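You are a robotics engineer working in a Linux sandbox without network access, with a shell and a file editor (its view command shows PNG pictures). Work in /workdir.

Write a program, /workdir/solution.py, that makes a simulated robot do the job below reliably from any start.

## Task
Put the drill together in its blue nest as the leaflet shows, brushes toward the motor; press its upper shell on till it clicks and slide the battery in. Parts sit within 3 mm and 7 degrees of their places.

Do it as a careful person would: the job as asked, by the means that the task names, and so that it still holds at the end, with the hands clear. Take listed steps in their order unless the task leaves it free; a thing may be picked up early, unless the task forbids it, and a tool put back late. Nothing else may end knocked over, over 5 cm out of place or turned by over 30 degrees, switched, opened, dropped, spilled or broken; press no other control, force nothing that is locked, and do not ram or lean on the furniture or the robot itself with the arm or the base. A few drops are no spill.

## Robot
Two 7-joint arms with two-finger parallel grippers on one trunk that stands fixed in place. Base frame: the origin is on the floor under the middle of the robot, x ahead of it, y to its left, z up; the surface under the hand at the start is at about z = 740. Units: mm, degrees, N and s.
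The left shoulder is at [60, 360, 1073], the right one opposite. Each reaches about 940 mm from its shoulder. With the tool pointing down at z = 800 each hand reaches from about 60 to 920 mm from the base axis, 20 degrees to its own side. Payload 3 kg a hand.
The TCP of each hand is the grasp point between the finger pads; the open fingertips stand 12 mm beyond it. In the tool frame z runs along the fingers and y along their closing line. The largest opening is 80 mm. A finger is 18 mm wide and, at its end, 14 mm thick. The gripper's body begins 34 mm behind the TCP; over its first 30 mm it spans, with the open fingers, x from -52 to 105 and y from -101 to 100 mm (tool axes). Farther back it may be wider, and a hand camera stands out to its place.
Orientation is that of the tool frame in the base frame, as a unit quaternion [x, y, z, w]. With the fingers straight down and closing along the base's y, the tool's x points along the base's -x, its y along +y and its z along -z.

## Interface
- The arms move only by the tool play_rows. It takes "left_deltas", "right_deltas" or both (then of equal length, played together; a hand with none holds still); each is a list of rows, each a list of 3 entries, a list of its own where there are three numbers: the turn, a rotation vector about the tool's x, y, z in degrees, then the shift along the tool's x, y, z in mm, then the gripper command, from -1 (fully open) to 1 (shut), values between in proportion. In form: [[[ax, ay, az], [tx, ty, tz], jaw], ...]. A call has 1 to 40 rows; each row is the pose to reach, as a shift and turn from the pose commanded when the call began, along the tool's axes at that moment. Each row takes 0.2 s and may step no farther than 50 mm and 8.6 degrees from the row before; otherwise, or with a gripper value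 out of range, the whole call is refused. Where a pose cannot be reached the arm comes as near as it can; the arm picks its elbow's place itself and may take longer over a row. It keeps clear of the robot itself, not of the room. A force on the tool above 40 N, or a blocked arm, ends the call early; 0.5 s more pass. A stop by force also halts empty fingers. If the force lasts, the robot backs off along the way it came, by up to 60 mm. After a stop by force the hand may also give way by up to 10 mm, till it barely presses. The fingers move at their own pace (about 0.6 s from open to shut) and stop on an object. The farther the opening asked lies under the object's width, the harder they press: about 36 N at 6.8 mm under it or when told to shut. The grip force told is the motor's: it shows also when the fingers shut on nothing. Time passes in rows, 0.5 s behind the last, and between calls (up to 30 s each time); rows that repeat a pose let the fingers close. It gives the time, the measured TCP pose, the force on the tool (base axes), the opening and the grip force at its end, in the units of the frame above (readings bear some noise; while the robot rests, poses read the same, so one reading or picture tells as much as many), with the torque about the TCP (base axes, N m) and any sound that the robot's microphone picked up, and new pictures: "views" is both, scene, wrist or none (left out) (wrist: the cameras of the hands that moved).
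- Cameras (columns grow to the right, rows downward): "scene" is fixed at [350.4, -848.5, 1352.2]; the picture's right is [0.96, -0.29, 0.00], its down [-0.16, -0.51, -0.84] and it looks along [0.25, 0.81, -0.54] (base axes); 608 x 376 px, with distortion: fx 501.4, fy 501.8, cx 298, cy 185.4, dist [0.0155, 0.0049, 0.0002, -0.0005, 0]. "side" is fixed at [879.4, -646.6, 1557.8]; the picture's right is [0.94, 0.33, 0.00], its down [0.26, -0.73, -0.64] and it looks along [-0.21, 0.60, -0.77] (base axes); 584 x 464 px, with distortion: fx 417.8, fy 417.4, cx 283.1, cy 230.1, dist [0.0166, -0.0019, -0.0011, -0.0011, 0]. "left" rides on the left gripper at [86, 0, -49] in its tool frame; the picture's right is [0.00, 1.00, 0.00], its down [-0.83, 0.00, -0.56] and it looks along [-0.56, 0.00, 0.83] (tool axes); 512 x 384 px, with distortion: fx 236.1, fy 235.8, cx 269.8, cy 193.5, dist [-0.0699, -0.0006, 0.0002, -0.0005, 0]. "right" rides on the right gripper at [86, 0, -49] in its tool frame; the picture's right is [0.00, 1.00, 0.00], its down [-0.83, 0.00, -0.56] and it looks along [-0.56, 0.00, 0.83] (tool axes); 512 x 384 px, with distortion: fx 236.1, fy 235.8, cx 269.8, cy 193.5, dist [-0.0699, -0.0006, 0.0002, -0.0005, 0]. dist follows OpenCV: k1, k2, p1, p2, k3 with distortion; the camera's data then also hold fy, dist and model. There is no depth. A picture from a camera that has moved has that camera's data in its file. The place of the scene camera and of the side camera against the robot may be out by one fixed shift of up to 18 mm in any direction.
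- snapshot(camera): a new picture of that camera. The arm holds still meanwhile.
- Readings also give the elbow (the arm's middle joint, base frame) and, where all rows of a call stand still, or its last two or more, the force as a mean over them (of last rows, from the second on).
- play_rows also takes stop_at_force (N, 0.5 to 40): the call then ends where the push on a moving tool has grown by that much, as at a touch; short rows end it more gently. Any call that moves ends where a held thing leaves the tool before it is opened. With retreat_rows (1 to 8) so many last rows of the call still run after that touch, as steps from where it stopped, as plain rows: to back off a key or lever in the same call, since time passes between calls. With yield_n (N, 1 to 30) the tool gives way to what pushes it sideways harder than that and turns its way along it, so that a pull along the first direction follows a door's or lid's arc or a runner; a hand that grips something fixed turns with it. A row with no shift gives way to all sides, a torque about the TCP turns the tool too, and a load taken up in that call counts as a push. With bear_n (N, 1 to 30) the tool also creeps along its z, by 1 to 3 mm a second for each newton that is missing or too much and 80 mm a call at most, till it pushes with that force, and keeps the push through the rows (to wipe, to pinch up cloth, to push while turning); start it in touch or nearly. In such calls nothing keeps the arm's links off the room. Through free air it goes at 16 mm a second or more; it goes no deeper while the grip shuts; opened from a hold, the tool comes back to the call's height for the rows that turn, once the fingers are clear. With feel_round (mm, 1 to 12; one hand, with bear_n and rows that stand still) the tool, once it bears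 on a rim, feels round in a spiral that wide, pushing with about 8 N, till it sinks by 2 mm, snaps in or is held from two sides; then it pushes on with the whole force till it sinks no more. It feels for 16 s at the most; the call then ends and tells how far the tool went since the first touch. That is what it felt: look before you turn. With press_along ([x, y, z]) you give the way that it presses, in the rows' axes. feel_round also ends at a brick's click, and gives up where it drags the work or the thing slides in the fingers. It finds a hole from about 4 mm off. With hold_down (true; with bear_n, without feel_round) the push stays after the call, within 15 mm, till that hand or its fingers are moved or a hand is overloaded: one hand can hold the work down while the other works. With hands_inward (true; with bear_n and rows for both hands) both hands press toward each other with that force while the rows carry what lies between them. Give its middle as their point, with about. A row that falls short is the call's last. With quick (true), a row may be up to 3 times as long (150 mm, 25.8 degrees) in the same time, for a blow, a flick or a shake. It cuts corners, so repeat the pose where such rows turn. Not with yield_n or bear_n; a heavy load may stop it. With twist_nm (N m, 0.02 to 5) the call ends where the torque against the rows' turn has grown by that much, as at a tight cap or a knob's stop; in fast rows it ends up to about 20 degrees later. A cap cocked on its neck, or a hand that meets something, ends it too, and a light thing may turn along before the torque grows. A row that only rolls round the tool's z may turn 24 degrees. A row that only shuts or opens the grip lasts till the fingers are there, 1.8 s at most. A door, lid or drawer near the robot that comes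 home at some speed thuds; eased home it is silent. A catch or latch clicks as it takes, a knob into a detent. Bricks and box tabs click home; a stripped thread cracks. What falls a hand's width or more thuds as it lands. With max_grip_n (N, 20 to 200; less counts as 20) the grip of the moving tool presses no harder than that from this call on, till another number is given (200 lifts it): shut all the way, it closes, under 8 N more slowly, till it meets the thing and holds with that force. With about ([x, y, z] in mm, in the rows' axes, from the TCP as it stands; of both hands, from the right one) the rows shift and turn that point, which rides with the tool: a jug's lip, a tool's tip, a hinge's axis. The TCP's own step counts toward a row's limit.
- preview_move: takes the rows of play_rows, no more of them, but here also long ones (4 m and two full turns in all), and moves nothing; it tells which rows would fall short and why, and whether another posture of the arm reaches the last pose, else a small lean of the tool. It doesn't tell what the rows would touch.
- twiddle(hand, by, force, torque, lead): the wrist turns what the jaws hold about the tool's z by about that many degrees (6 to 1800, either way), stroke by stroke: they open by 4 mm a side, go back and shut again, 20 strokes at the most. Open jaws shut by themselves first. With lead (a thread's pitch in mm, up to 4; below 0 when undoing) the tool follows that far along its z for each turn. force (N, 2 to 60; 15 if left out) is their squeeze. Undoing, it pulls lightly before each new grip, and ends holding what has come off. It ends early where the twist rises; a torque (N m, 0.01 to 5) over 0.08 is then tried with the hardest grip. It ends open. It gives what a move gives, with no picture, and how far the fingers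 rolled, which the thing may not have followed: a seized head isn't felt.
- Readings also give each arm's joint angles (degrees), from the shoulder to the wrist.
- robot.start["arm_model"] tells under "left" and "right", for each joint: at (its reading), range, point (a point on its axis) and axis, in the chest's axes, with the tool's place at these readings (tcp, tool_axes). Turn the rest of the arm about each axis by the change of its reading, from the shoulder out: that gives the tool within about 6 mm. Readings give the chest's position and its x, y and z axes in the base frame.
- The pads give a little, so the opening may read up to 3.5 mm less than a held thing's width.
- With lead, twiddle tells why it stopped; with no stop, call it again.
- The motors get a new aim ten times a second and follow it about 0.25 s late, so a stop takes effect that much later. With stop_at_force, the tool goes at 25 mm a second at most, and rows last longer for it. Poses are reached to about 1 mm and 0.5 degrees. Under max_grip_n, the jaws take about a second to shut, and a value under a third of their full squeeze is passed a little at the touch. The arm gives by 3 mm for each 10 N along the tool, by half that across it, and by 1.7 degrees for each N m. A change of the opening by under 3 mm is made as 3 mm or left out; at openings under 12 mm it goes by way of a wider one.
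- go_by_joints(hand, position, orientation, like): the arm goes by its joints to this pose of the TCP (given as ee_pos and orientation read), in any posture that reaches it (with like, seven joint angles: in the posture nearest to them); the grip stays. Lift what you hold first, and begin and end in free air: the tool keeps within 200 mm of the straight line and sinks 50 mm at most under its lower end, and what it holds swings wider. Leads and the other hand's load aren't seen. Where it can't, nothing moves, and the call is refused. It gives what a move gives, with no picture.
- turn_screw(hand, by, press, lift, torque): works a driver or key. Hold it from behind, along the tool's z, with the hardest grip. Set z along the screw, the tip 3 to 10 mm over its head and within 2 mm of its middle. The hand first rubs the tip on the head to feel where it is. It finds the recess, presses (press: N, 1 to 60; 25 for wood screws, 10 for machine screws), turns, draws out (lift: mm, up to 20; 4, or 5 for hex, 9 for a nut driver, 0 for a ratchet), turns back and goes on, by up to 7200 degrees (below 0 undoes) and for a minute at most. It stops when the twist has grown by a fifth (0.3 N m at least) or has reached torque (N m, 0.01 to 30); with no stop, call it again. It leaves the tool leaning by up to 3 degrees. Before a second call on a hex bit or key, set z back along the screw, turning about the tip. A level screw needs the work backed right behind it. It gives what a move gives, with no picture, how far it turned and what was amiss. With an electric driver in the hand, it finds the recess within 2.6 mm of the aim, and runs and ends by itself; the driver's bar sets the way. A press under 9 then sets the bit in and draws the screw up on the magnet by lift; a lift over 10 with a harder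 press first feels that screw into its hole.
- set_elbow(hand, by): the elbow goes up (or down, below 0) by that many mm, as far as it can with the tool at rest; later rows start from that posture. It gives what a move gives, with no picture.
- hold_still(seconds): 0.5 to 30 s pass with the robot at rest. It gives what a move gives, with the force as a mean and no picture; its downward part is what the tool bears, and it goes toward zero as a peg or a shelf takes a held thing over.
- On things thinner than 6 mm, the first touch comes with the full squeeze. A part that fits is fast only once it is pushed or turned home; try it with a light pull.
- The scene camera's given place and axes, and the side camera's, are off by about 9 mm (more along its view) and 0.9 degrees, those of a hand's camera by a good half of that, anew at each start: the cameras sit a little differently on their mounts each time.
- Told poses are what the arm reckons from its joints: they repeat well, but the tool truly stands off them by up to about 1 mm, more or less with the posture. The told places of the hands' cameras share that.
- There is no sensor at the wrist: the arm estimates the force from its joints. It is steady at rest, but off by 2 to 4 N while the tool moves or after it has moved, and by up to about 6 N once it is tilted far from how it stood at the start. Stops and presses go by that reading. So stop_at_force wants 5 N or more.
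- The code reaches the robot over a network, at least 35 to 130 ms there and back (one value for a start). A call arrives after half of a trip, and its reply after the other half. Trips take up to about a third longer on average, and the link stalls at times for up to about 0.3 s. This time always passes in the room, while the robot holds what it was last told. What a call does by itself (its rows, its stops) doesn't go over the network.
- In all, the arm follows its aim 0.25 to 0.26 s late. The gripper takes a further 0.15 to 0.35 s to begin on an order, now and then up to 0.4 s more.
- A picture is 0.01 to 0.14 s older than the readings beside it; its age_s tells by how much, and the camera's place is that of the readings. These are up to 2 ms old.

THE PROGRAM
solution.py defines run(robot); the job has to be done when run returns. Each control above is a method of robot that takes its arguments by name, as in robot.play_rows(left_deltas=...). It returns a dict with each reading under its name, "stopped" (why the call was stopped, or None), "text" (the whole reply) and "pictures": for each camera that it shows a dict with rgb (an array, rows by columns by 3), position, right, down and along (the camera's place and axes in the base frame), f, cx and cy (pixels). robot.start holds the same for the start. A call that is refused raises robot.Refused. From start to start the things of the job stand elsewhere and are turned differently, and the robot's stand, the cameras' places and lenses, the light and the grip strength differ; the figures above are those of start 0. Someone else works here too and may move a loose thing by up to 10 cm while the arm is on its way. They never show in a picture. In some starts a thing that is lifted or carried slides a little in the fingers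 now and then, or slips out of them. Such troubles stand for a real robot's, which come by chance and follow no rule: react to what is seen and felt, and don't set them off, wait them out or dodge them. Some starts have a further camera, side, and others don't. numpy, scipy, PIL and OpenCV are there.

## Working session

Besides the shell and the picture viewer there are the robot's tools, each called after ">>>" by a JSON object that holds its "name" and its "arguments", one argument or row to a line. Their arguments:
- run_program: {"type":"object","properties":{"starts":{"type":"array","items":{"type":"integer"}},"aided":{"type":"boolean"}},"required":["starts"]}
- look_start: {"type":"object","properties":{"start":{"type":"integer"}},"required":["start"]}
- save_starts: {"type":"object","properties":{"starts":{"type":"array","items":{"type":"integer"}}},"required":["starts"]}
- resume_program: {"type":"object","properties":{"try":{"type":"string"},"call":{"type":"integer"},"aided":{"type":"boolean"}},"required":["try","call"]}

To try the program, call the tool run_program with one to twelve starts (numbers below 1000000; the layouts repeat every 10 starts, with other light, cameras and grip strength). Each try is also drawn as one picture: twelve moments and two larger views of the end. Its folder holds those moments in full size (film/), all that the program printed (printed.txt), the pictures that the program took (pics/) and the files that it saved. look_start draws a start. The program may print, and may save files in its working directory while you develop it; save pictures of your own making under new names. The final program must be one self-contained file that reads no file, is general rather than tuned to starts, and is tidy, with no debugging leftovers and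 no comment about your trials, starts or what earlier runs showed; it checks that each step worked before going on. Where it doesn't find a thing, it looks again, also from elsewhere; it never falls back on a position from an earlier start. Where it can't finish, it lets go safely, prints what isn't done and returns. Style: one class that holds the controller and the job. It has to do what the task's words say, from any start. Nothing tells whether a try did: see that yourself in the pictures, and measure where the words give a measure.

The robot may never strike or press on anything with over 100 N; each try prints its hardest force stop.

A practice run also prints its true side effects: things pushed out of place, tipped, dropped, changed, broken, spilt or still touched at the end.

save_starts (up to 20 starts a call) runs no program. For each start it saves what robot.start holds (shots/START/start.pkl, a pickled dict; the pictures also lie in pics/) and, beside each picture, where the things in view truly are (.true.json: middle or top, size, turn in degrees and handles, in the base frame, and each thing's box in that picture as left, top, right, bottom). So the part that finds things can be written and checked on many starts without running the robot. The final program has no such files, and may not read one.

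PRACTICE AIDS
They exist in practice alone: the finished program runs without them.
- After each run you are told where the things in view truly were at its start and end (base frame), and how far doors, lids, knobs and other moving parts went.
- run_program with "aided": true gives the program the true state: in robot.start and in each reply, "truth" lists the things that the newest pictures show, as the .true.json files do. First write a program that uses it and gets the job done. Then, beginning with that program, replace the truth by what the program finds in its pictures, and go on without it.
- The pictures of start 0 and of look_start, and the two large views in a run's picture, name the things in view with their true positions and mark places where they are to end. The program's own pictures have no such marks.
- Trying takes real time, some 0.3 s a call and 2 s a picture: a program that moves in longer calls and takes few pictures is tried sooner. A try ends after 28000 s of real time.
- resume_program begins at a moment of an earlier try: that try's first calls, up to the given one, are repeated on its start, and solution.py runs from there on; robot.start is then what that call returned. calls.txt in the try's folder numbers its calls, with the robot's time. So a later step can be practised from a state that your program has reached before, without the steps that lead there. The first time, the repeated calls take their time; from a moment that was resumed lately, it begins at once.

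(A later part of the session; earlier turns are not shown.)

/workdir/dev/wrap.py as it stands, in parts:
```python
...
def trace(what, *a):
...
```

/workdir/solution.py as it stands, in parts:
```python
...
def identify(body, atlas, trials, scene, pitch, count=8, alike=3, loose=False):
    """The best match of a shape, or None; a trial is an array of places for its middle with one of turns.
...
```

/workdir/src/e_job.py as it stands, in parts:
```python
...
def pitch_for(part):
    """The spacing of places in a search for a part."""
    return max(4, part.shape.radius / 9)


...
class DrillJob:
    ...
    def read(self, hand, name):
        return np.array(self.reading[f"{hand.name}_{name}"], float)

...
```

```bash
cd /workdir && sed -n 880,1340p solution.py
```

```text
        end, eye = item.pose @ pose((0, 0, (1 + side) * item.shape.middle[2])), view.pose[:3, 3]
        facing, points = side * end[:3, 2] @ unit(eye - end[:3, 3]), apply(end, inner)
        if (facing > 0.2 and in_frame(view, project(view, points)).all()
                and cast(scene + view.near, eye, points)[0].min() > 0.99):
            colours = (sample(view.image, project(view, apply(end, spots))[None])[0] for spots in (inner, outer))
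            total += side * facing * np.clip(mark(*(np.median(patch, 0) + 0.01 for patch in colours)), -0.3, 0.3)
    return total


def unrolled(item, axis):
    """The pose of a round thing, turned about its axis till its y is level."""
    turns = item.pose[:3, :3] @ Rotation.from_rotvec(np.outer(range(360), axis), degrees=True).as_matrix()
    return centred(item.shape, middle(item), turns[(turns[:, 2] @ (1, 0, 1)).argmax()])


def sphere(count):
    """Directions strewn evenly all round."""
    z, around = np.linspace(-1, 1, count), 2.39996 * np.arange(count)
    return np.c_[np.sqrt(1 - z ** 2) * np.cos(around), np.sqrt(1 - z ** 2) * np.sin(around), z]


def rough_shift(views, body, frame):
    """How far a camera is off its told place, from views of a shape on the table with the tool down and turned.

    Returns the shift in the tool's frame, and the shape's pose.
    """
    level, yaws = TABLE + body.middle[2], heading(frame) + np.arange(-3, 4, 1.5)
    layers = np.array([grid(np.r_[apply(frame, body.middle)[:2], level + z], 42, 3) for z in range(-21, 22, 3)])
    total = np.array([scores(evidence(view), body, layers.reshape(-1, 3), yawed(np.eye(3), yaws), 3) for view in views])
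    total = total.reshape(len(views), len(layers), -1, len(yaws))
    z, yaw = np.unravel_index(total.max(2).sum(0).argmax(), (len(layers), len(yaws)))
    seen = layers[z, total[:, z, :, yaw].argmax(1)]
    (place, shift), *_ = np.linalg.lstsq([[1, -view.tool[:2, 0] @ [1, 1j]] for view in views],
                                         seen[:, :2] @ [1, 1j], rcond=None)
    return ((shift.real, -shift.imag, seen[0, 2] - level),
            centred(body, np.array([place.real, place.imag, level]), pose(yaw=yaws[yaw])[:3, :3]))


def card_scores(atlas, feet, yaw):
    """How well a card's white margin stands out against what lies beyond, for places of its foot."""
    pairs = [[(2.5, y, 0), (-4, y, 0)] for y in range(-200, 201, 20)]
    pairs += [[(x, 207 * s, 0), (x, 214 * s, 0)] for x in range(5, 80, 8) for s in SIDES]
    points, total = feet[:, None, None] + apply(pose(yaw=yaw) @ CARD_FACE, pairs), 0
    for maps in atlas:
        index = flat_index(maps.view, project(maps.view, points))
        margin, beyond = np.moveaxis(maps.features[..., 2].ravel()[index], 2, 0)
        total += (np.clip(5 * (margin - beyond), -1, 1) * (margin > -0.15) * maps.free.ravel()[index].all(2)).mean(1)
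    return total


def find_card(atlas, foot, reach):
    """The pose of a tent card with the middle of its foot within reach of a guess, or None."""
    yaw = 0
    for area, sweep in (((100, 0), 12), ((6, reach), 0), ((6, 6), 3)):
        feet, yaws = grid(foot, area, 2), yaw + np.arange(-sweep, sweep + 1)
        total = np.array([card_scores(atlas, feet, angle) for angle in yaws])
        i, j = np.unravel_index(total.argmax(), total.shape)
        yaw, foot = yaws[i], feet[j]
    return pose(foot, yaw) if total.max() > 0.5 else None


# ---------------------------------------------------------------- the job

DOWN = np.diag([-1.0, 1.0, -1.0, 1.0])
UP = np.array([0, 0, 1.0])
TIP = 11.5
FIELD = (305, 372)
SIDESTEPS = [(0, 0), (0, 0), (1, 0), (-1, 0), (0, 1), (0, -1), (1, 1), (-1, -1), (1, -1), (-1, 1)]


def tool_pose(stance):
    """The tool's pose from its position and the yaw, tilt and roll away from straight down."""
    return pose(stance[:3], *stance[3:]) @ DOWN


def between_fingers(body, tool):
    """The limits, along the closing line, of what lies between the fingers; the tool is in the shape's frame."""
    x, y, z = apply(inverse(tool), body.points).T
    y = np.r_[0, y[(abs(x) < 9.5) & (z < TIP)]]
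    return y.min(), y.max()


def tip_depth(tilt):
    """How far the fingertips of a tilted tool reach below its TCP."""
    return TIP * np.cos(np.radians(tilt)) + 9 * abs(np.sin(np.radians(tilt)))


def is_upright(frame):
    return frame[2, 2] > np.cos(np.radians(4))


def is_head_down(frame):
    return frame[2, 2] < -0.65


def pitch_for(part):
    """The spacing of places in a search for a part."""
    return max(4, part.shape.radius / 9)


def attitudes(part, down):
    """The turns to try in a search for a part that has a direction down."""
    whole = part.kind.symmetry if down[2] == -1 else 360
    return yawed(levelling(down), np.arange(0, whole, 15 if part.shape.radius > 40 else 22.5))


class DrillJob:
    """Drives both arms and builds the drill. A step that goes wrong raises RuntimeError."""

    def __init__(self, robot):
        self.robot, self.reading = robot, robot.start
        self.palm, self.finger = hand_parts()
        self.table = thing(shape([block("table", (0, 1400), 1200, (-40, 0))], 400), pose((0, 0, TABLE)))
        self.sketch, self.shell, self.plate = (thing(body(), None) for body in (nest_sketch, lower_shell, nest_plate))
        self.parts = [Record(kind=sort, shape=sort.shape, seat=seat, pose=None, home=False, lost=True, tries=0,
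                             failed=[])
                      for sort in kinds() for seat in sort.seats]
        self.lid, self.battery = self.parts[-2:]
        self.cards, self.latched = [], False
        self.hands = [Record(name="right", side=-1), Record(name="left", side=1)]
        for hand in self.hands:
            hand.shoulder = np.add(self.reading["chest position"], (60, 360 * hand.side, 0))
            hand.aim, hand.gap, hand.load, hand.white = self.tool(hand), 80.0, None, np.array([155.0, 150, 136])
            hand.camera = hand.mount = inverse(hand.aim) @ camera_pose(self.reading["pictures"][hand.name])
            hand.posture, hand.first_view = self.read(hand, "joint angles"), self.view(hand)

    # ------------------------------------------------------------ sensing

    def read(self, hand, name):
        return np.array(self.reading[f"{hand.name}_{name}"], float)

    def tool(self, hand):
        turn = Rotation.from_quat(self.read(hand, "orientation")).as_rotvec(degrees=True)
        return nudge(np.r_[self.read(hand, "ee_pos"), turn])

    def fingers(self, tool, gap):
        return [thing(self.finger, tool @ pose((0, s * gap / 2, 0), 90 - 90 * s)) for s in SIDES]

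    def view(self, hand):
        """The hand's picture of the last reply."""
        picture = self.reading["pictures"][hand.name]
        hand.white = table_colour(picture["rgb"], hand.white)
        view = straighten(picture, hand.white)
        view.tool = camera_pose(picture) @ inverse(hand.mount)
        view.tool[:3, 3] = self.read(hand, "ee_pos")
        view.pose = view.tool @ hand.camera
        view.near = self.fingers(view.tool, self.read(hand, "finger_gap"))
        return view

    def is_held(self, item):
        return item is self.hands[0].load or item is self.hands[1].load

    def things(self, but=None):
        """Everything that is known to stand on the table."""
        return [item for item in [self.shell, self.plate] + self.cards + self.parts
                if item.pose is not None and item is not but and not self.is_held(item)]

    def backdrop(self, part):
        """The things, other than a part, whose poses are sure."""
        return [item for item in self.things(part) if not item.lost]

    def around(self, item):
        """What may hide a thing or lie behind it."""
        return [self.table] + [other for other in self.backdrop(item)
                               if length(middle(other) - middle(item)) < other.shape.radius + item.shape.radius + 60]

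    def take_note(self, hand):
        """Follow what the last reply tells of the shell's catch and of the hand's load."""
        heard = str(self.reading.get("heard"))
        snap, pop = max(heard.rfind("snap"), heard.rfind("click")), heard.rfind("pop")
        if snap != pop:
            self.latched = snap > pop
        part, gap = hand.load, self.read(hand, "finger_gap")
        if part and (gap < 3 or (gap < part.width - 3 and self.read(hand, "grasp_force") < 8)):
            hand.load, hand.aim = None, self.tool(hand)
            part.pose, part.lost = hand.aim @ part.hold, True
            part.pose[2, 3] = TABLE
            raise RuntimeError(f"the {part.kind.name} slipped out of the fingers")

    # ------------------------------------------------------------ moving

    def stance(self, hand, tool):
        """Position, yaw, tilt and roll of a tool pose, with the yaw nearest the middle of the wrist's range."""
        yaw, tilt, roll = Rotation.from_matrix((tool @ DOWN)[:3, :3]).as_euler("ZYX", degrees=True)
        easy = self.easy_yaw(hand, tool[:3, 3])
        return np.r_[tool[:3, 3], easy + wrap(yaw - easy), tilt, roll]

    def easy_yaw(self, hand, place):
        x, y, _ = place - hand.shoulder
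        return np.degrees(np.arctan2(y, x)) - 45 * hand.side

    def slack(self, hand, tool):
        """How far a pose lies within the arm's reach and the wrist's turn."""
        x, y, z = apply(inverse(tool), hand.shoulder)
        stretch = np.hypot(np.hypot(x, y) - 88, z + 207)
        turn = abs(self.stance(hand, tool)[3] - self.easy_yaw(hand, tool[:3, 3]))
        return min(716 - stretch, stretch - 300, 152 - turn)

    def room(self, tool, gap, part=None, most=8.0, load=None):
        """How far a hand and its load stay from everything but the part that it handles."""
        others = self.things(part)
        movers = [thing(self.palm, tool)] + self.fingers(tool, gap)
        movers += [thing(load.shape, tool @ load.hold)] if load else []
        for item, margin in zip(movers, (3, 0, 0, 0)):
            most = distance(item, others, min(bottom(item) - TABLE, most + margin)) - margin
        return most

    def at_cruise(self, tool):
        """A tool pose, raised if need be till the hand and a load would pass over the work."""
        top = max([TABLE + 48] + [summit(part) for part in self.parts if not part.lost and not self.is_held(part)])
        lowest = min(tool[2, 3] - TIP, bottom(thing(self.palm, tool)) + 12)
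        return raised(tool, max(0, top + 32.5 - lowest))

    def path(self, hand, tools, step, turn=7.5):
        """Poses along straight lines from each tool pose to the next."""
        stances, poses = [self.stance(hand, tool) for tool in tools], []
        for first, last in zip(stances, stances[1:]):
            count = int(max(length(last[:3] - first[:3]) / step, length(last[3:] - first[3:]) / turn)) + 1
            poses += [tool_pose(stance) for stance in np.linspace(first, last, count + 1)[1:]]
        return poses

    def rows(self, hand, tools):
        rows, before = [], np.zeros(3)
        for tool in tools:
            shift, turn = np.split(six(inverse(hand.aim) @ tool), 2)
            before = min(turn, turn - 360 * unit(turn), key=lambda way: length(way - before))
            rows.append([before.tolist(), shift.tolist(), 1 - hand.gap / 40])
        return {hand.name + "_deltas": rows}

    def play(self, hand, tools, look=False, **options):
        """Play tool poses as rows; tells whether they ran to their end."""
        tools = tools + tools[-1:] * look
        for first in range(0, len(tools), 40):
            batch, views = tools[first:first + 40], "wrist" if look and first + 40 >= len(tools) else "none"
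            self.reading = self.robot.play_rows(views=views, **self.rows(hand, batch), **options)
            hand.aim, miss = batch[-1], six(inverse(batch[-1]) @ self.tool(hand))
            self.take_note(hand)
            if self.reading["stopped"] or (not options and length(miss[:3]) > 12):
                hand.aim = self.tool(hand)
                return False
        return True

    def move(self, hand, *tools, step=None, look=False):
        """Go through free air along straight lines; with look, returns the view from the end."""
        step = step or (20 if hand.load else 35)
        if not self.play(hand, self.path(hand, (hand.aim,) + tools, step), look):
            raise RuntimeError(f"the {hand.name} arm stopped short: {self.reading['stopped']}")
        return self.view(hand) if look else None

    def feel(self, hand, tool, step, force=7, look=False):
        """Go to a pose, stopping at a touch; tells whether it got there."""
        return self.play(hand, self.path(hand, (hand.aim, tool), step), look, stop_at_force=force)

    def settle(self, hand, point, goal, tolerance, way=(0, 0, 0)):
        """Correct what the joints' friction leaves, till a point that rides on the tool is at its goal.

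        With a way, the tool creeps along it, and only the miss across it counts.
        """
        for _ in range(6):
            miss = goal - apply(self.tool(hand), point)
            miss -= np.multiply(way, miss @ way)
            if length(miss) < tolerance:
                return
            self.play(hand, [pose(0.7 * miss + np.multiply(way, 0.4)) @ hand.aim])

    def set_gap(self, hand, gap, look=False):
        hand.gap = float(np.clip(gap, 0, 80))
        self.play(hand, [hand.aim] * 4, look)

    def prepare(self, hand):
        """Get the other arm out of the way, and this one out of a posture that has wound itself up."""
        self.park(self.hands[hand is self.hands[0]])
        if not hand.load and abs(self.read(hand, "joint angles")[2]) > 45:
            self.park(hand)

    def travel(self, hand, goal, look=False):
        self.prepare(hand)
        return self.cross(hand, goal, look)

    def bypasses(self, hand, start, end):
        """Short ways by one corner that keep a load from over the open shell, the best first."""
        first, last = self.stance(hand, start), self.stance(hand, end)
        corners = np.r_[first[None, :2], grid(self.shell.pose[:3, 3] - (60, 0, 0), 200, 40)[:, :2]]
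        legs = np.array([np.linspace(stance[:2], corners, 16) for stance in (first, last)])
        spots = np.insert(legs, 2, TABLE + 10, axis=-1).reshape(-1, 3)
        over = clearance(self.lid.shape, apply(inverse(self.shell.pose), spots)).reshape(legs.shape[:3]) < 25
        lengths = length(legs[:, -1] - legs[:, 0])
        for i in np.argsort((lengths * (1 + 4 * over.mean(1))).sum(0))[:25]:
            between = first + (last - first) * lengths[0, i] / (lengths[:, i].sum() + 1e-9)
            yield [start, tool_pose([*corners[i], *between[2:]]), end]

    def cross(self, hand, goal, look=False):
        """Rise, cross over by a free way and come down on the goal."""
        start, end = self.at_cruise(hand.aim), self.at_cruise(goal)
        ways = list(self.bypasses(hand, start, end) if hand.load else []) + [[start, end]]
        for shift in [pose((0, 0, 30))] + [pose((-back, 0, back / 2)) for back in (60, 130, 200)]:
            ways += [[start, shift @ start, end], [start, shift @ end, end], [start, shift @ start, shift @ end, end]]
        hub = np.array([540, 100 * hand.side, max(start[2, 3], end[2, 3]) + 70])
        ways.append([start] + [pose(hub - tool[:3, 3]) @ tool for tool in (start, end)] + [end])
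        least = min(4, *(self.room(tool, hand.gap, load=hand.load) - 1 for tool in (start, end)))
        reach = min(0, self.slack(hand, start)) - 4
        for way in ways:
            if all(self.slack(hand, tool) > reach and self.room(tool, hand.gap, load=hand.load) > least
                   for tool in self.path(hand, way, 20)[:-1]):
                return self.move(hand, *way, goal, look=look)
        raise RuntimeError(f"no free way for the {hand.name} hand")

    def park(self, hand):
        """Lift a hand high over the other arm's way, in the arm's first posture."""
        spot = [660, 330 * hand.side, TABLE + 540]
        if length(hand.aim[:3, 3] - spot) < 20:
            return
        if hand.aim[2, 3] < TABLE + 270:
            self.cross(hand, tool_pose([560, 200 * hand.side, TABLE + 280, 0, 0, 0]))
        self.reading = self.robot.go_by_joints(hand=hand.name, position=spot, orientation=[0, 1, 0, 0],
                                               like=hand.posture.tolist())
        hand.aim = self.tool(hand)

    def peer(self, hand, place, yaw=0):
        """The view from over a place, shifted as far as reach and room demand."""
        for back in sorted(range(-150, 400, 15), key=abs):
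            tool = tool_pose([*(place + back * unit(hand.shoulder - place) * (1, 1, 0)), yaw, 0, 0])
            if self.slack(hand, tool) > 5 and self.room(tool, 80, most=20) > 15:
                self.move(hand, self.at_cruise(hand.aim))
                hand.gap = 80.0
                return self.travel(hand, tool, look=True)
        raise RuntimeError("no place to look from")

    def look_round(self, hand, point, height=95, count=3):
        """Views that show a point from unlike sides, from as near as reach and room allow."""
        stances = np.array([[*spot, self.easy_yaw(hand, spot) + turn, 0, 0] for turn in range(-135, 136, 27)
                            for spot in grid(np.r_[point[:2], TABLE + height], 210, 30)])
        cameras = np.array([tool_pose(stance) @ hand.camera for stance in stances])
        ways = unit(point - cameras[:, :3, 3])
        _, down, depth = np.einsum("nij,ni->jn", cameras[:, :3, :3], ways)
        costs = (length(point - cameras[:, :3, 3]) + 400 * (1 - depth) + 2000 * np.maximum(0, down - 0.2)
                 + 100 * (cast(self.things(), point + (0, 0, 5), cameras[:, :3, 3])[0] < 1))
        chosen = []
        for _ in range(count):
            free = (i for i in np.argsort(costs) if self.slack(hand, tool_pose(stances[i])) > 5
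                    and self.room(tool_pose(stances[i]), 80, most=20) > 15)
            for i in islice(free, 1):
                chosen.append(i)
                costs += 600 * np.maximum(0, ways @ ways[i] - 0.65)
        self.move(hand, self.at_cruise(hand.aim))
        hand.gap = 80.0
        return [self.travel(hand, tool_pose(stances[i]), look=True) for i in sorted(chosen)]

    def overlook(self, hand, tool, point):
        """The view of a point from as steeply above as may be, with the hand turned as for the tool pose."""
        for shift in (60, 40, 20, 0, -20):
            spot = self.at_cruise(pose(-shift * unit(tool[:3, 0] * (1, 1, 0))) @ tool)
            _, down, depth = apply(inverse(spot @ hand.camera), point)
            if down > -0.55 * depth and self.slack(hand, spot) > 0 and self.room(spot, hand.gap, load=hand.load) > 4:
                return self.travel(hand, spot, look=True)
        return self.travel(hand, self.at_cruise(tool), look=True)

    # ------------------------------------------------------------ finding things

    def find_nest(self):
        body, views = self.sketch.shape, [hand.first_view for hand in self.hands]
        for hand in [None] + self.hands:
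            if hand:
                views.append(self.peer(hand, np.array([480, 200 * hand.side, TABLE + 330])))
            places = grid(np.array([620, 0, TABLE + body.middle[2]]), (220, 360), 15)
            found = identify(body, [evidence(view) for view in views], [(places, yawed(np.eye(3), range(0, 360, 10)))],
                             [self.table], 15, 4)
            if found and found.score > 0.2:
                self.sketch.pose = self.shell.pose = self.plate.pose = found.pose
                return
        raise RuntimeError("the nest is not in sight")

    def overview(self, hand):
        """Views of the hand's side of the table."""
        return [self.peer(hand, self.shell.pose[:3, 3] + (x, y * hand.side, 150))
                for x, y in ((-88, 90), (87, 90), (87, 300), (-88, 300), (-263, 300), (-263, 90))]

    def calibrate_hand(self, hand):
        """Find where the camera truly sits, from turned views of the nest; returns the overview it took."""
        centre, body, hand.camera = middle(self.sketch), self.sketch.shape, hand.mount
        turned = [self.peer(hand, np.r_[centre[:2], TABLE + 115], self.easy_yaw(hand, centre) - hand.side * turn)
                  for turn in (120, 40, -40, -120)]
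        overview = self.overview(hand)
        shift, self.shell.pose = rough_shift(turned, body, self.sketch.pose)
        self.plate.pose = self.shell.pose
        hand.camera = calibrate(turned + overview, pose(shift) @ hand.mount, [self.shell, self.plate], [self.table])
        support = refine(self.shell, turned, [self.table, self.plate], np.zeros(6), (1.5,))
        if support < 0.3:
            raise RuntimeError(f"the {hand.name} camera's pictures do not fit the nest")
        self.sketch.pose = self.shell.pose
        return overview

    def survey(self):
        """Find the nest, the leaflets beside it and the parts."""
        self.find_nest()
        views = [view for hand in self.hands for view in self.calibrate_hand(hand)]
        atlas, foot = [evidence(view, hidden=[self.shell]) for view in views], self.shell.pose[:3, 3] + (150, 0, 0)
        for _ in range(2):
            shown = [maps for side in SIDES for maps in best_maps(atlas, foot + (0, 160 * side, 0), 2)]
            frame = find_card(shown, foot, 130) if shown else None
            if frame is not None:
                self.cards.append(thing(leaflet(), frame))
                foot = frame[:3, 3] - (0, 560, 0)
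        for maps in atlas:
            maps.free &= ~cover(maps.view, self.cards)
        self.find_parts(atlas)

    def find_parts(self, atlas):
        """Give each part its place, the surest first, so that none takes the place of one that is like it."""
        claims = [Record(part=part, score=1, pose=None) for part in self.parts]
        while claims:
            claims.sort(key=lambda claim: claim.score)
            claim, part = claims[-1], claims[-1].part
            if claim.score < 0.1:
                return
            if claim.pose is None:
                spots = grid(self.shell.pose[:3, 3] - (45, 0, 0), FIELD, pitch_for(part))
                found = self.search(part, atlas, spots[self.elbow_room(spots, part, 3) >= 3], part.kind.downs[:1])
                claim.score, claim.pose = (found.score, found.pose) if found else (0, None)
                continue
            part.pose, part.lost = claims.pop().pose, False
            for maps in atlas:
                maps.free &= ~cover(maps.view, [part])
            for other in claims:
                if other.pose is not None and (other.score < 0.4
                                               or distance(thing(other.part.shape, other.pose), [part], 5) < 5):
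                    other.pose = None

    def elbow_room(self, spots, part, most):
        """How far spots on the table lie from everything but a part; no more than most is told."""
        room = np.full(len(spots), float(most))
        for item in self.things(part):
            near = np.flatnonzero(length(spots - middle(item)) < item.shape.radius + most + 10)
            room[near] = np.minimum(room[near],
                                    clearance(item.shape, apply(inverse(item.pose), spots[near] + (0, 0, 5))))
        return room

    def search(self, part, atlas, spots, downs, alike=3):
        """The best match of a part that rests over one of the spots with one of the directions down, or None."""
        body = part.shape
        trials = [(spots + UP * ((body.corners - body.middle) @ down).max(), attitudes(part, down)) for down in downs]
        found = identify(body, atlas, trials, [self.table, self.shell, self.plate], pitch_for(part),
                         7 + len(downs), alike)
        return found

    def footings(self, part, centre, reach):
        """Spots on the table, or on what stands on it, about a centre and within the work place."""
        spots, eye = grid(np.r_[centre[:2], TABLE], reach, pitch_for(part)), np.r_[centre[:2], TABLE + 1e4]
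        spots[:, 2] += 1e4 * (1 - np.minimum(cast(self.backdrop(part), eye, spots)[0], 1))
        return spots[(abs(spots - self.shell.pose[:3, 3] + (45, 0, 0))[:, :2] < np.add(FIELD, 70)).all(1)]

    def nearer_hand(self, point):
        return min(self.hands, key=lambda hand: length(hand.shoulder - point) - 80 * (hand.aim[2, 3] < TABLE + 400))

    def atlas_for(self, part, views):
        """Maps for a search after one part, in which its twin and the printed ones are left out."""
        known = self.backdrop(part)
        return [evidence(view, known, self.cards + [item for item in known if item.shape is part.shape])
                for view in views]

    def guesses(self, part):
```

```bash
cd /workdir && sed -n 1340,1810p solution.py
```

```text
    def guesses(self, part):
        """Where a part may be: where it was last seen, then round about, then anywhere on the table."""
        def sightings(views, centre, reach):
            atlas = self.atlas_for(part, views)
            spots = self.footings(part, centre, reach)
            for _ in range(2):
                found = self.search(part, atlas, spots, part.kind.downs)
                if not found or found.score < 0.08:
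                    return
                yield middle(found)
                spots = spots[length((spots - middle(found))[:, :2]) > part.shape.radius]

        if part.pose is not None:
            last = middle(part)
            yield last
            yield from sightings([self.peer(self.nearer_hand(last), np.r_[last[:2] + offset, TABLE + 160])
                                  for offset in ((-60, -70), (-60, 70), (70, 70), (70, -70))], last, 160)
        yield from sightings([view for hand in self.hands for view in self.overview(hand)], self.shell.pose[:3, 3], 480)

    def examine(self, part, point):
        """The best match of a part, in any attitude, from close views of a point; or None."""
        body, pitch, scene = part.shape, pitch_for(part), self.backdrop(part)
        top = (0, 0, 1) if part.pose is None else part.pose[:3, 2] + (0, 0, 0.2)
        views = self.look_round(self.nearer_hand(point), point, 80 + 0.6 * max(body.radius, 25))
        atlas = self.atlas_for(part, views)
        resting = self.search(part, atlas, self.footings(part, point, 7 * pitch), part.kind.downs, 12)
        if resting and resting.score > 0.25:
            point = middle(resting)
        places = np.concatenate([grid(point + (0, 0, level * pitch), 2.1 * pitch, pitch) for level in range(-3, 4)])
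        places = places[places[:, 2] > TABLE]
        found = identify(body, atlas, [(places, attitudes(part, down)) for down in sphere(60)], [self.table] + scene,
                         pitch, 10, 10, loose=True)
        if resting and (not found or resting.score > found.score - 0.04):
            found = resting
        if found and part.kind.flip:
            sign = top_sign(found, views, scene, part.kind.mark) if part.kind.mark else 0
            if sign + 0.03 * (found.pose[:3, 2] @ top + 0.1) < 0:
                found.pose = centred(body, middle(found), found.pose[:3, :3] * (2 * np.array(part.kind.flip) - 1))
        if found and part.kind.axis:
            found.pose = unrolled(found, part.kind.axis)
        return found

    def relocate(self, part):
        """Find a part anew, looking on till a match is beyond doubt."""
        best = Record(score=0.22, support=0.22, pose=None)
        for point in self.guesses(part):
            best = max(best, self.examine(part, point) or best, key=merit)
            if merit(best) > 0.38:
                break
        if best.pose is None:
            raise RuntimeError(f"the {part.kind.name} is not to be found")
        part.pose, part.lost, part.home = best.pose, False, self.fits(part, best.pose)

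    def recognise(self, part, views):
        """Fit a part near its believed pose, trying the quarter turns in which it may look alike."""
        scene, alike = self.around(part), part.shape.radius < 20 and is_upright(part.pose)
        atlas = [evidence(view, scene[1:]) for view in views]
        turns = yawed(part.pose[:3, :3], range(0, part.kind.symmetry if alike else 1, 90))
        found = [polish(part.shape, atlas, middle(part), turn, scene, 3, 9) for turn in turns]
        best = max(filter(None, found), key=lambda item: item.score, default=None)
        newest = best and scores(atlas[-1], part.shape, middle(best)[None], best.pose[None, :3, :3]).item()
        if not best or best.score < 0.17 - 0.01 * part.tries or newest < 0.03:
            part.lost = True
            raise RuntimeError(f"the {part.kind.name} is not where it was")
        if part.kind.symmetry < 90 and alike:
            best.pose = centred(part.shape, middle(best), part.pose[:3, :3])
        turned = angle_between(part.pose, best.pose) > 20
        part.pose = best.pose
        if turned:
            part.lost = len(part.failed) > 1
            raise RuntimeError(f"the {part.kind.name} stands otherwise than it seemed")

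    def measure_shell(self, views):
        """Follow the shell, which has some play in its nest."""
        top, seat = (self.lid, self.lid.seat) if self.lid.home else (self.shell, np.eye(4))
        refine(top, views, self.around(top), (1, 1, 0.7, 0.15, 0.15, 0.4))
        frame = top.pose @ inverse(seat)
        self.shell.pose = pose(frame[:3, 3], heading(frame))
        for part in self.parts:
            if part.home:
                part.pose = self.shell.pose @ part.seat

    def fits(self, part, frame):
        """Whether a pose is that of a part in its place."""
        seat, centre = self.shell.pose @ part.seat, part.shape.middle
        turn = min(angle_between(seat, frame @ pose(yaw=spin)) for spin in range(0, 360, part.kind.symmetry))
        return length(apply(frame, centre) - apply(seat, centre)) < 2.8 and turn < (13 if part.kind.sags else 8)

    def is_seated(self, part, views):
        """Whether views show a part at its place in the shell."""
        part.pose = self.shell.pose @ part.seat
        seen = thing(part.shape, part.pose)
        support = refine(seen, views, self.around(part), np.r_[2, 2, 2, 4 - 3.9 * np.array(part.kind.axis or [0] * 3)])
        return support > 0.2 and self.fits(part, seen.pose)

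    def verify(self, hand, part, views):
        """Make sure that a part is in its place, with a closer look if the views leave a doubt."""
        part.home = self.is_seated(part, views)
        if not part.home:
            views = self.look_round(hand, middle(part), 100)
            self.measure_shell(views)
            part.home = self.is_seated(part, views)
        if not part.home:
            part.lost = True
            raise RuntimeError(f"the {part.kind.name} does not sit in its place")

    # ------------------------------------------------------------ planning

    def grips(self, part, tilt=0):
        """Ways to hold an upright part: the tool's pose in the part's frame, the width and a weight against it."""
        rise = tip_depth(tilt) - TIP
        return [Record(tool=tool_pose([x, y, z + rise, direction + flip, tilt, 0]), width=width, weight=weight)
                for (x, y, z, direction, width, weight), flip in product(part.kind.grips, (-90, 90))]

    def access(self, hand, part, tool, width):
        """The cost of a tool pose at a part, infinite where it can't be taken, and the opening to use."""
        slack = min(self.slack(hand, tool), self.slack(hand, self.at_cruise(tool)))
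        for play in (13, 9, 6) if slack > 0 else ():
            room = self.room(tool, width + play, part, 3) if width + play <= 80 else 0
            if room > 1:
                astray = abs(apply(tool, self.palm.corners)[:, 1] - self.shell.pose[1, 3]).max() - FIELD[1]
                failures = sum(name == hand.name and length(six(inverse(other) @ tool)) < 10
                               for name, other in part.failed)
                return (13 - play + 2 * (3 - room) + max(0, 34 - slack) / 4 + max(0, astray) / 8 + 6 * failures,
                        width + play)
        return np.inf, None

    def direct_plans(self, part, frame):
        """The ways to take a part from an upright pose straight to its seat, the best first."""
        plans, entry = [], self.shell.pose @ part.seat @ part.kind.entry
        for hand, grip in product(self.hands, self.grips(part)):
            cost, release = self.access(hand, part, entry @ grip.tool, grip.width)
            for spin in range(0, 360, part.kind.symmetry) if release else ():
                start = frame @ pose(yaw=spin)
                price, gap = self.access(hand, part, start @ grip.tool, grip.width)
                if gap:
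                    plans.append(Record(cost=cost + price + 6 * grip.weight + (hand.side > 0), part=part, hand=hand,
                                        start=start, reach=grip.tool, gap=gap, grip=grip, goal=entry,
                                        release=release, final=True, base=None))
        return sorted(plans, key=lambda plan: plan.cost)

    def leaning_takes(self, part, frame):
        """Takes of an upright part, from plain to awkward; it lines up with the fingers as they close."""
        for askew in ([(0, 0)], [(0, s * 18) for s in SIDES], [(s * 12, 0) for s in SIDES],
                      [(0, s * 33) for s in SIDES], list(product((-20, 20), (-22, 0, 22))),
                      list(product((-16, -8, 0, 8, 16), (-42, -33, 33, 42)))):
            yield [Record(cost=abs(tilt) / 4 + 2 * grip.weight, start=frame @ pose(yaw=spin), grip=grip,
                          reach=pivot(grip.tool[:3, 3], yaw=twist) @ grip.tool @ pivot((0, 0, 5), roll=roll),
                          down=part.kind.downs[0])
                   for (roll, twist), tilt, spin in product(askew, (0, 12, -12, 24, -22, 35, 44, 50),
                                                            range(0, 180, max(part.kind.symmetry, 30)))
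                   for grip in self.grips(part, tilt)]

    def loose_grips(self, part, frame):
        """Ways to hold a part in any attitude from above, the fingers closing along one of its axes."""
        body, now = part.shape, -frame[2, :3]
        for across in np.r_[np.eye(3), -np.eye(3)][np.tile(abs(now) < 0.72, 2)]:
            down, base = unit(now - across * (across @ now)), pose()
            base[:3, :3] = np.c_[np.cross(across, down), across, down]
            (left, _, top), (right, _, foot) = np.sort(body.corners @ base[:3, :3], 0)[[0, -1]]
            for tilt, shift, bite in product((0, 12, -12, 24, -24, 35, 44, -44), (0, -0.5, 0.5, -1, 1),
                                             {min(bite, foot - top - 1.8) for bite in (7, 12, 0.7 * (foot - top))}):
                tool = base @ pose(((left + right) / 2 + shift * max((right - left) / 2 - 6, 2), 0,
                                    top + bite - tip_depth(tilt)), tilt=tilt)
                low, high = between_fingers(body, tool)
                tool = tool @ pose((0, (low + high) / 2, 0))
                if high - low > 5 and distance(thing(self.palm, tool), [thing(body, pose())], 3) > 2:
                    yield Record(tool=tool, width=high - low, weight=abs(shift) + 20 / bite + abs(tilt) / 20)

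    def tipping_takes(self, part, frame):
        """Takes of a fallen part: to stand it up, else to lay it aside, else to tip it off its head."""
        def takes(downs, askew):
            for grip, down, (level, twist) in product(grips, downs, askew):
                slant, slope = (np.degrees(np.arccos(np.clip(cosine, -1, 1)))
                                for cosine in (grip.tool[:3, 2] @ down, frame[2, :3] @ grip.tool[:3, 1]))
                if slant < (80 if askew == [(0, 0)] else 50) and abs(grip.tool[:3, 1] @ down) < 0.35:
                    reach = grip.tool @ pivot((0, 0, 5), roll=level * (90 - slope)) @ pose(yaw=twist)
                    yield Record(cost=2 * grip.weight + slant / 10, start=frame, grip=grip, reach=reach, down=down)

        grips = list(self.loose_grips(part, frame))
        yield takes(part.kind.downs[:1], [(0, 0)])
        for askew in ([(0, 0)], [(1, 0)], [(1, -18), (1, 18)], [(1, -35), (1, 35)]):
            yield takes(part.kind.downs[1:5], askew)
        if is_head_down(frame):
            yield takes([unit(UP + side * way) for way in np.eye(3)[:2] for side in SIDES], [(0, 0)])

    def free_spots(self, part):
        """Places with room about them to set a part down, the handiest first."""
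        handy = np.array([520, 0, TABLE])
        spots = grid(handy, (100, 260), 20)
        room = self.elbow_room(spots, part, part.shape.radius + 35) - part.shape.radius
        order = np.argsort(length(spots - handy) - 8 * room)
        return list(spots[order[room[order] > 5][:8]])

    def stands(self, part):
        """Flat tops of loose parts, high enough for the hand to lie over while it sets a small part down."""
        return [(apply(base.pose, spot), base)
                for base, spot in ((self.lid, (16, 0, 24)), (self.lid, (15, -60, 24)), (self.battery, (0, -17.5, 48)))
                if part.shape.radius < 35 and not base.lost and is_upright(base.pose)]

    def landings(self, part, take, spots):
        """Poses, with their stands, in which a take may set a part down with the hand clear of the table."""
        turn = levelling(take.start[:3, :3] @ take.down) @ take.start[:3, :3]
        droop = (apply(take.grip.tool, self.palm.corners) @ take.down).max() - (part.shape.corners @ take.down).max()
        return ((standing(part.shape, spot, pose(yaw=yaw)[:3, :3] @ turn), base)
                for spot, base in spots if spot[2] - droop > TABLE + 6 for yaw in (0, 45, -45, 90, -90, 135, -135, 180))

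    def relay_plans(self, part, frame, batches=None):
        """Ways to bring a part from a pose to one from which the work can go on."""
        def serves(plan, goal):
            if self.access(plan.hand, part, goal @ plan.grip.tool, plan.grip.width)[0] > 8:
                return False
            if is_upright(goal):
                return any(onward.cost < 25 for onward in self.direct_plans(part, goal))
            if is_head_down(goal):
                return bottom(thing(part.shape, goal)) < TABLE + 1
            return any(self.relay_plans(part, goal, 1))

        fallen = frame[2, 2] < 0.8
        spots = [(spot, None) for spot in self.free_spots(part)]
        spots = spots[:4] + self.stands(part) if fallen else spots
        for takes in islice((self.tipping_takes if fallen else self.leaning_takes)(part, frame), batches):
            plans = []
            for take, hand in product([take for take in takes if any(self.landings(part, take, spots))], self.hands):
                wide = max(take.grip.width, 2 * max(np.abs(between_fingers(part.shape, take.reach))))
                cost, gap = self.access(hand, part, take.start @ take.reach, wide)
                if gap:
                    plans.append(Record(**dict(vars(take), cost=take.cost + cost), part=part, hand=hand, gap=gap,
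                                        final=False))
            for plan in sorted(plans, key=lambda plan: plan.cost)[:60 if fallen else 5]:
                yield from islice((Record(**vars(plan), goal=goal, base=base)
                                   for goal, base in self.landings(part, plan, spots) if serves(plan, goal)), 3)

    def in_reach(self, plan):
        """Whether the robot says that the arm can follow a plan."""
        hand, take, put = plan.hand, plan.start @ plan.reach, plan.goal @ plan.grip.tool
        self.prepare(hand)
        way = [hand.aim, self.at_cruise(take), take, self.at_cruise(take), self.at_cruise(put), put]
        reply = self.robot.preview_move(**self.rows(hand, self.path(hand, way, 250, 30)[:40]))
        return "fall short" not in reply["text"]

    def choose_plan(self, part):
        """The next move toward seating a part, which may be to clear a neighbour out of the way."""
        direct = self.direct_plans(part, part.pose)[:4] if part.pose[2, 2] > 0.8 else []
        own = [direct, islice(self.relay_plans(part, part.pose), 24)]
        near = [other for other in self.parts if other is not part and not other.home and not other.lost
                and summit(other) > bottom(part) + 3 and distance(part, [other], 60) < 60]
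        near.sort(key=lambda other: distance(part, [other], 60))
        aside = (plan for other in near for plan in islice(self.relay_plans(other, other.pose), 24)
                 if distance(part, [thing(other.shape, plan.goal)], 60) >= 60)
        doubtful = None
        for plan in chain(*(own if is_upright(part.pose) else own[::-1]), aside):
            if self.in_reach(plan):
                return plan
            doubtful = doubtful or plan
        if not doubtful:
            part.lost = True
            raise RuntimeError(f"there is no way to take the {part.kind.name}")
        return doubtful

    # ------------------------------------------------------------ handling

    def pick(self, plan):
        part, hand = plan.part, plan.hand
        part.pose, hand.gap = plan.start, plan.gap
        views = [self.overlook(hand, part.pose @ plan.reach, middle(part))]
        self.recognise(part, views)
        tool = part.pose @ plan.reach
        views.append(self.move(hand, self.at_cruise(tool), raised(tool, summit(part) + 22 - tool[2, 3]), look=True))
        self.recognise(part, views)
        if not self.feel(hand, part.pose @ plan.reach, 5, look=True):
            raise RuntimeError(f"the fingers met something on the way to the {part.kind.name}")
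        views.append(self.view(hand))
        self.recognise(part, views)
        up, axis = abs(part.pose[2, :3]), np.array(part.kind.axis or (0, 0, 0))
        refine(part, views, self.around(part), np.r_[2 - 1.3 * up, 0.1 + 4 * up * (1 - axis)])
        place = (part.pose @ plan.reach)[:3, 3]
        self.settle(hand, np.zeros(3), place, 1.2)
        self.set_gap(hand, 0)
        part.width = self.read(hand, "finger_gap")
        if not plan.grip.width - 4 < part.width < (plan.grip.width + 2 if plan.final else plan.gap - 2):
            part.lost = True
            self.set_gap(hand, plan.gap)
            raise RuntimeError(f"the fingers did not close on the {part.kind.name}")
        part.hold = pose(apply(inverse(self.tool(hand)), place) * (1, 0, 1)) @ inverse(plan.grip.tool)
        hand.load = part
        self.move(hand, raised(hand.aim, 15), step=5)

    def inspect_hold(self, hand, view):
        """See where the held part sits between the pads, and whether it has slid down."""
        part = hand.load
        part.pose, drops = view.tool @ part.hold, np.arange(-1, 8, 0.5)
        match = scores(evidence(view), part.shape, middle(part) - np.outer(drops, (0, 0, 1)),
                       part.pose[None, :3, :3]).ravel()
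        slid = match.max() > match[drops < 1.5].max() + 0.06
        seen = thing(part.shape, raised(part.pose, -drops[match.argmax()] * slid))
        refine(seen, [view], self.around(part), np.r_[0.5 * abs(part.hold[1, :3]) + (0, 0, 2), 0.3, 0.3, 0.5])
        shift = six(inverse(view.tool) @ seen.pose @ inverse(part.hold))
        part.hold = pose((0, 0.6 * shift[1], shift[2] * slid)) @ part.hold
        view.near.append(thing(part.shape, view.tool @ part.hold))

    def let_go(self, hand, gap, way=UP):
        """Take back the push along a way, open the fingers and rise; returns the view from before rising."""
        self.move(hand, pose(way * ((self.tool(hand) - hand.aim)[:3, 3] @ way)) @ hand.aim)
        part, hand.load = hand.load, None
        part.pose = self.tool(hand) @ part.hold
        self.set_gap(hand, max(gap, 13), look=True)
        view = self.view(hand)
        self.move(hand, raised(hand.aim, 28), step=7)
        return view

    def set_down(self, hand, goal):
        part, tool = hand.load, goal @ inverse(hand.load.hold)
        self.travel(hand, raised(tool, 10))
        self.feel(hand, raised(tool, -3), 1.2, 6)
        self.let_go(hand, part.width + 7)
        part.pose = goal

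    def push_in(self, hand, goal):
        """Push the held part along its last straight stretch; tells whether it got to the goal."""
        part = hand.load
        way = goal[:3, :3] @ -unit(part.kind.back)

        def rest():
            return (goal[:3, 3] - apply(self.tool(hand), part.hold[:3, 3])) @ way

        self.move(hand, goal @ pose(part.kind.back) @ inverse(part.hold))
        self.settle(hand, part.hold[:3, 3], goal[:3, 3], 0.4, way)
        beyond = 5 if part is self.battery else 1.5 * (part.kind.entry[2, 3] == 0)
        self.feel(hand, pose(way * (rest() + beyond)) @ hand.aim, 1.2, 9)
        if part is self.battery and rest() < 20:
            self.feel(hand, pose(way * (rest() + 7)) @ hand.aim, 1.2, 20)
        if rest() < (1 if part is self.battery else 5):
            return True
        self.move(hand, pose(way * (rest() - length(part.kind.back))) @ hand.aim, step=5)
        return False

    def seat(self, plan):
        """Bring the held part to its place, trying a little aside where it catches, and let go of it."""
        part, hand = plan.part, plan.hand

        def entry():
            return self.shell.pose @ part.seat @ part.kind.entry

        def hover():
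            return raised(entry() @ pose(part.kind.back) @ inverse(part.hold), 3)

        views = [self.overlook(hand, hover(), entry()[:3, 3])]
        self.inspect_hold(hand, views[0])
        self.measure_shell(views)
        self.move(hand, self.at_cruise(hover()))
        for sidestep in SIDESTEPS:
            views.append(self.move(hand, hover(), step=20, look=True))
            self.inspect_hold(hand, views[-1])
            self.measure_shell(views)
            if self.push_in(hand, entry() @ pose(1.1 * np.insert(sidestep, abs(part.kind.back).argmax(), 0))):
                break
            views = []
        else:
            raise RuntimeError(f"the {part.kind.name} does not go in")
        if part is self.lid:
            self.feel(hand, raised(hand.aim, -16), 0.8, 28)
        views = [self.let_go(hand, plan.release, entry()[:3, :3] @ unit(part.kind.back))]
        self.verify(hand, part, views + [self.overlook(hand, hand.aim, middle(part))])

    def press_lid(self):
        """Press on the upper shell with shut fingers till its catch is heard."""
        hand = self.hands[0]
        for point in ((10, -35), (0, 0), (19, -85)):
            if not self.latched:
                tool = self.lid.pose @ tool_pose([*point, 24 + TIP + 6, 90, 0, 0])
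                hand.gap = 0.0
                self.travel(hand, tool)
                self.feel(hand, raised(tool, -20), 0.8, 32)
                self.move(hand, raised(tool, 20))
        if not self.latched:
            raise RuntimeError("the upper shell does not click")

    def right_up(self, part):
        """Jolts leave a part that sags leaning out of the wall: tip it back with the back of a finger."""
        frame = self.shell.pose @ part.seat
        starts = [frame @ tool_pose([3, part.shape.high[1] + 19, 14 + TIP, flip, 0, 0]) for flip in (0, 180)]
        hand, start = max(product(self.hands, starts), key=lambda pair: self.slack(*pair))
        hand.gap = 0.0
        self.measure_shell([self.travel(hand, raised(start, 20), look=True)])
        start = self.shell.pose @ part.seat @ inverse(frame) @ start
        self.settle(hand, np.zeros(3), raised(start, 20)[:3, 3], 0.6)
        if self.feel(hand, raised(hand.aim, start[2, 3] - self.tool(hand)[2, 3]), 2):
            start = hand.aim
            self.feel(hand, pose(-11 * frame[:3, 1]) @ start, 0.5, 7)
            self.move(hand, start)
        self.move(hand, raised(hand.aim, 25), step=7)

    # ------------------------------------------------------------ the steps

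    def advance(self, part):
        """Make one move toward seating a part."""
        if part.lost:
            self.relocate(part)
        if part.home:
            return
        for base in (self.lid, self.battery):
            if base.lost and not is_upright(part.pose):
                self.relocate(base)
        plan = self.choose_plan(part)
        hand, plain = plan.hand, is_upright(plan.start)
        if plan.base:
            self.recognise(plan.base, self.look_round(hand, middle(plan.base), 130, 2))
        if plan.final and (part is self.lid or part is self.battery):
            views = self.look_round(hand, middle(self.shell), 115)
            self.measure_shell(views)
            for inner in self.parts[:-2] if part is self.lid else []:
                self.verify(hand, inner, views)
        try:
            self.pick(plan)
            if plan.final:
                self.seat(plan)
            else:
                self.set_down(hand, plan.goal)
                plan.part.lost = not plain
        except (RuntimeError, self.robot.Refused):
            plan.part.failed.append((hand.name, plan.start @ plan.reach))
            if hand.load:
                self.put_back(hand, plan.start @ plan.reach @ hand.load.hold if not plan.final else plan.start)
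            raise

    def put_back(self, hand, frame):
        """Set the held part down where it came from or, failing that, gently on what is beneath it."""
        try:
            self.set_down(hand, frame)
        except (RuntimeError, self.robot.Refused):
            if hand.load:
                hand.load.lost = True
                self.feel(hand, raised(hand.aim, TABLE + TIP - hand.aim[2, 3]), 3, 6)
                self.let_go(hand, hand.load.width + 10)

    def attempt(self, step, *arguments):
        """Take a step; tells whether it went without a setback."""
        try:
            step(*arguments)
        except (RuntimeError, self.robot.Refused) as trouble:
            print(f"Setback: {trouble}.")
            return False
        return True

    def assemble(self):
        if not any(self.attempt(self.survey) for _ in range(2)):
            return
        while part := next((part for part in self.parts if not part.home), None):
            part.tries += 1
            if part.tries > 14:
                return
            self.attempt(self.advance, part)
            if self.lid.home and not any(self.attempt(self.press_lid) for _ in range(2)):
                return
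        for part in reversed(self.parts):
            if part.kind.sags:
                self.attempt(self.right_up, part)
        self.attempt(self.press_lid)

    def run(self):
        self.assemble()
        for hand in self.hands:
            any(self.attempt(self.park, hand) for _ in range(2))
        undone = [f"the {part.kind.name} is not in its place" for part in self.parts if not part.home]
        undone += ["the upper shell has not clicked"] * (self.lid.home and not self.latched)
        print("Not done: " + "; ".join(undone) + "." if undone else "The drill is together.")


def run(robot):
    DrillJob(robot).run()
```

```bash
cd /workdir && cat dev/build.py && grep -n -A4 "found = identify(body, atlas, trials" src/*.py && for f in src/[a-e]_*.py; do echo $f; tail -c 60 $f | od -c | tail -3; done; python3 -m pyflakes solution.py 2>&1 | head
```

```text
import sys,glob,re
src='\n'.join(open(f).read() for f in sorted(glob.glob('/workdir/src/[a-e]_*.py')))
if len(sys.argv)>1 and sys.argv[1]=='final':
    src=''.join(l for l in src.splitlines(True) if not l.rstrip().endswith('# dev'))
else:
    src+=open('/workdir/dev/wrap.py').read()+'RESUME = %r\n'%(sys.argv[1] if len(sys.argv)>1 and sys.argv[1]!='-' else None)
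if len(sys.argv)>2: src+=open(sys.argv[2]).read()
open('/workdir/solution.py','w').write(src); compile(src,'solution.py','exec'); print(len(src.splitlines()),'lines')
src/e_job.py:385:        found = identify(body, atlas, trials, [self.table, self.shell, self.plate], pitch_for(part),
src/e_job.py-386-                         7 + len(downs), alike)
src/e_job.py-387-        trace("found", part, found)  # dev
src/e_job.py-388-        return found
src/e_job.py-389-
src/a_geom.py
0000040   r   n       s   h   a   r   e   ,       m   a   t   e   r   i
0000060   a   l   ,       n   o   r   m   a   l  \n  \n
0000074
src/b_models.py
0000040   )   ,       (   "   w   h   i   t   e   "   ,       k   n   u
0000060   c   k   l   e   )   ]   ,       3   )  \n  \n
0000074
src/c_vision.py
0000040       @       c   a   m   e   r   a  \n                   r   e
0000060   t   u   r   n       c   a   m   e   r   a  \n
0000074
src/d_search.py
0000040   t   o   t   a   l   .   m   a   x   (   )       >       0   .
0000060   5       e   l   s   e       N   o   n   e  \n
0000074
src/e_job.py
0000040   :  \n                   D   r   i   l   l   J   o   b   (   r
0000060   o   b   o   t   )   .   r   u   n   (   )  \n
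0000074
python3.13: No module named pyflakes
```

```bash
cd /workdir && cp -r src /tmp/src_v7 && python3 - <<'E'
import re
for f in ('src/a_geom.py','src/b_models.py'):
    s=open(f).read().rstrip('\n')+'\n'; open(f,'w').write(s)
f='src/e_job.py'; s=open(f).read()
a='''        found = identify(body, atlas, trials, [self.table, self.shell, self.plate], pitch_for(part),
                         7 + len(downs), alike)
        trace("found", part, found)  # dev
        return found
'''
b='''        scene = [self.table, self.shell, self.plate]
        return identify(body, atlas, trials, scene, pitch_for(part), 7 + len(downs), alike)
'''
assert a in s; open(f,'w').write(s.replace(a,b))
E
python3 dev/build.py final && grep -n -B3 "^# -----" solution.py | head -40; awk 'length>120' solution.py | wc -l; grep -n "trace\|# dev\|open(" solution.py; cp solution.py /tmp/final_v7.py
```

```text
1807 lines
15-TABLE = 740.0
16-
17-
18:# ---------------------------------------------------------------- poses
--
77-    return (a * b).sum(-1)
78-
79-
80:# ---------------------------------------------------------------- solids
--
249-    return share, material, normal
250-
251-
252:# ---------------------------------------------------------------- models
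--
473-    return shape(body, 8), shape([block("black", 9, (0, 14), (-6, 11.5)), ("white", knuckle)], 3)
474-
475-
476:# ---------------------------------------------------------------- pictures
--
650-    return camera
651-
652-
653:# ---------------------------------------------------------------- searching
--
936-    return pose(foot, yaw) if total.max() > 0.5 else None
937-
938-
939:# ---------------------------------------------------------------- the job
0
859:        if len(rivals) < alike and all(np.trace(turn.T @ other) < 2.4 for other in rivals):
```

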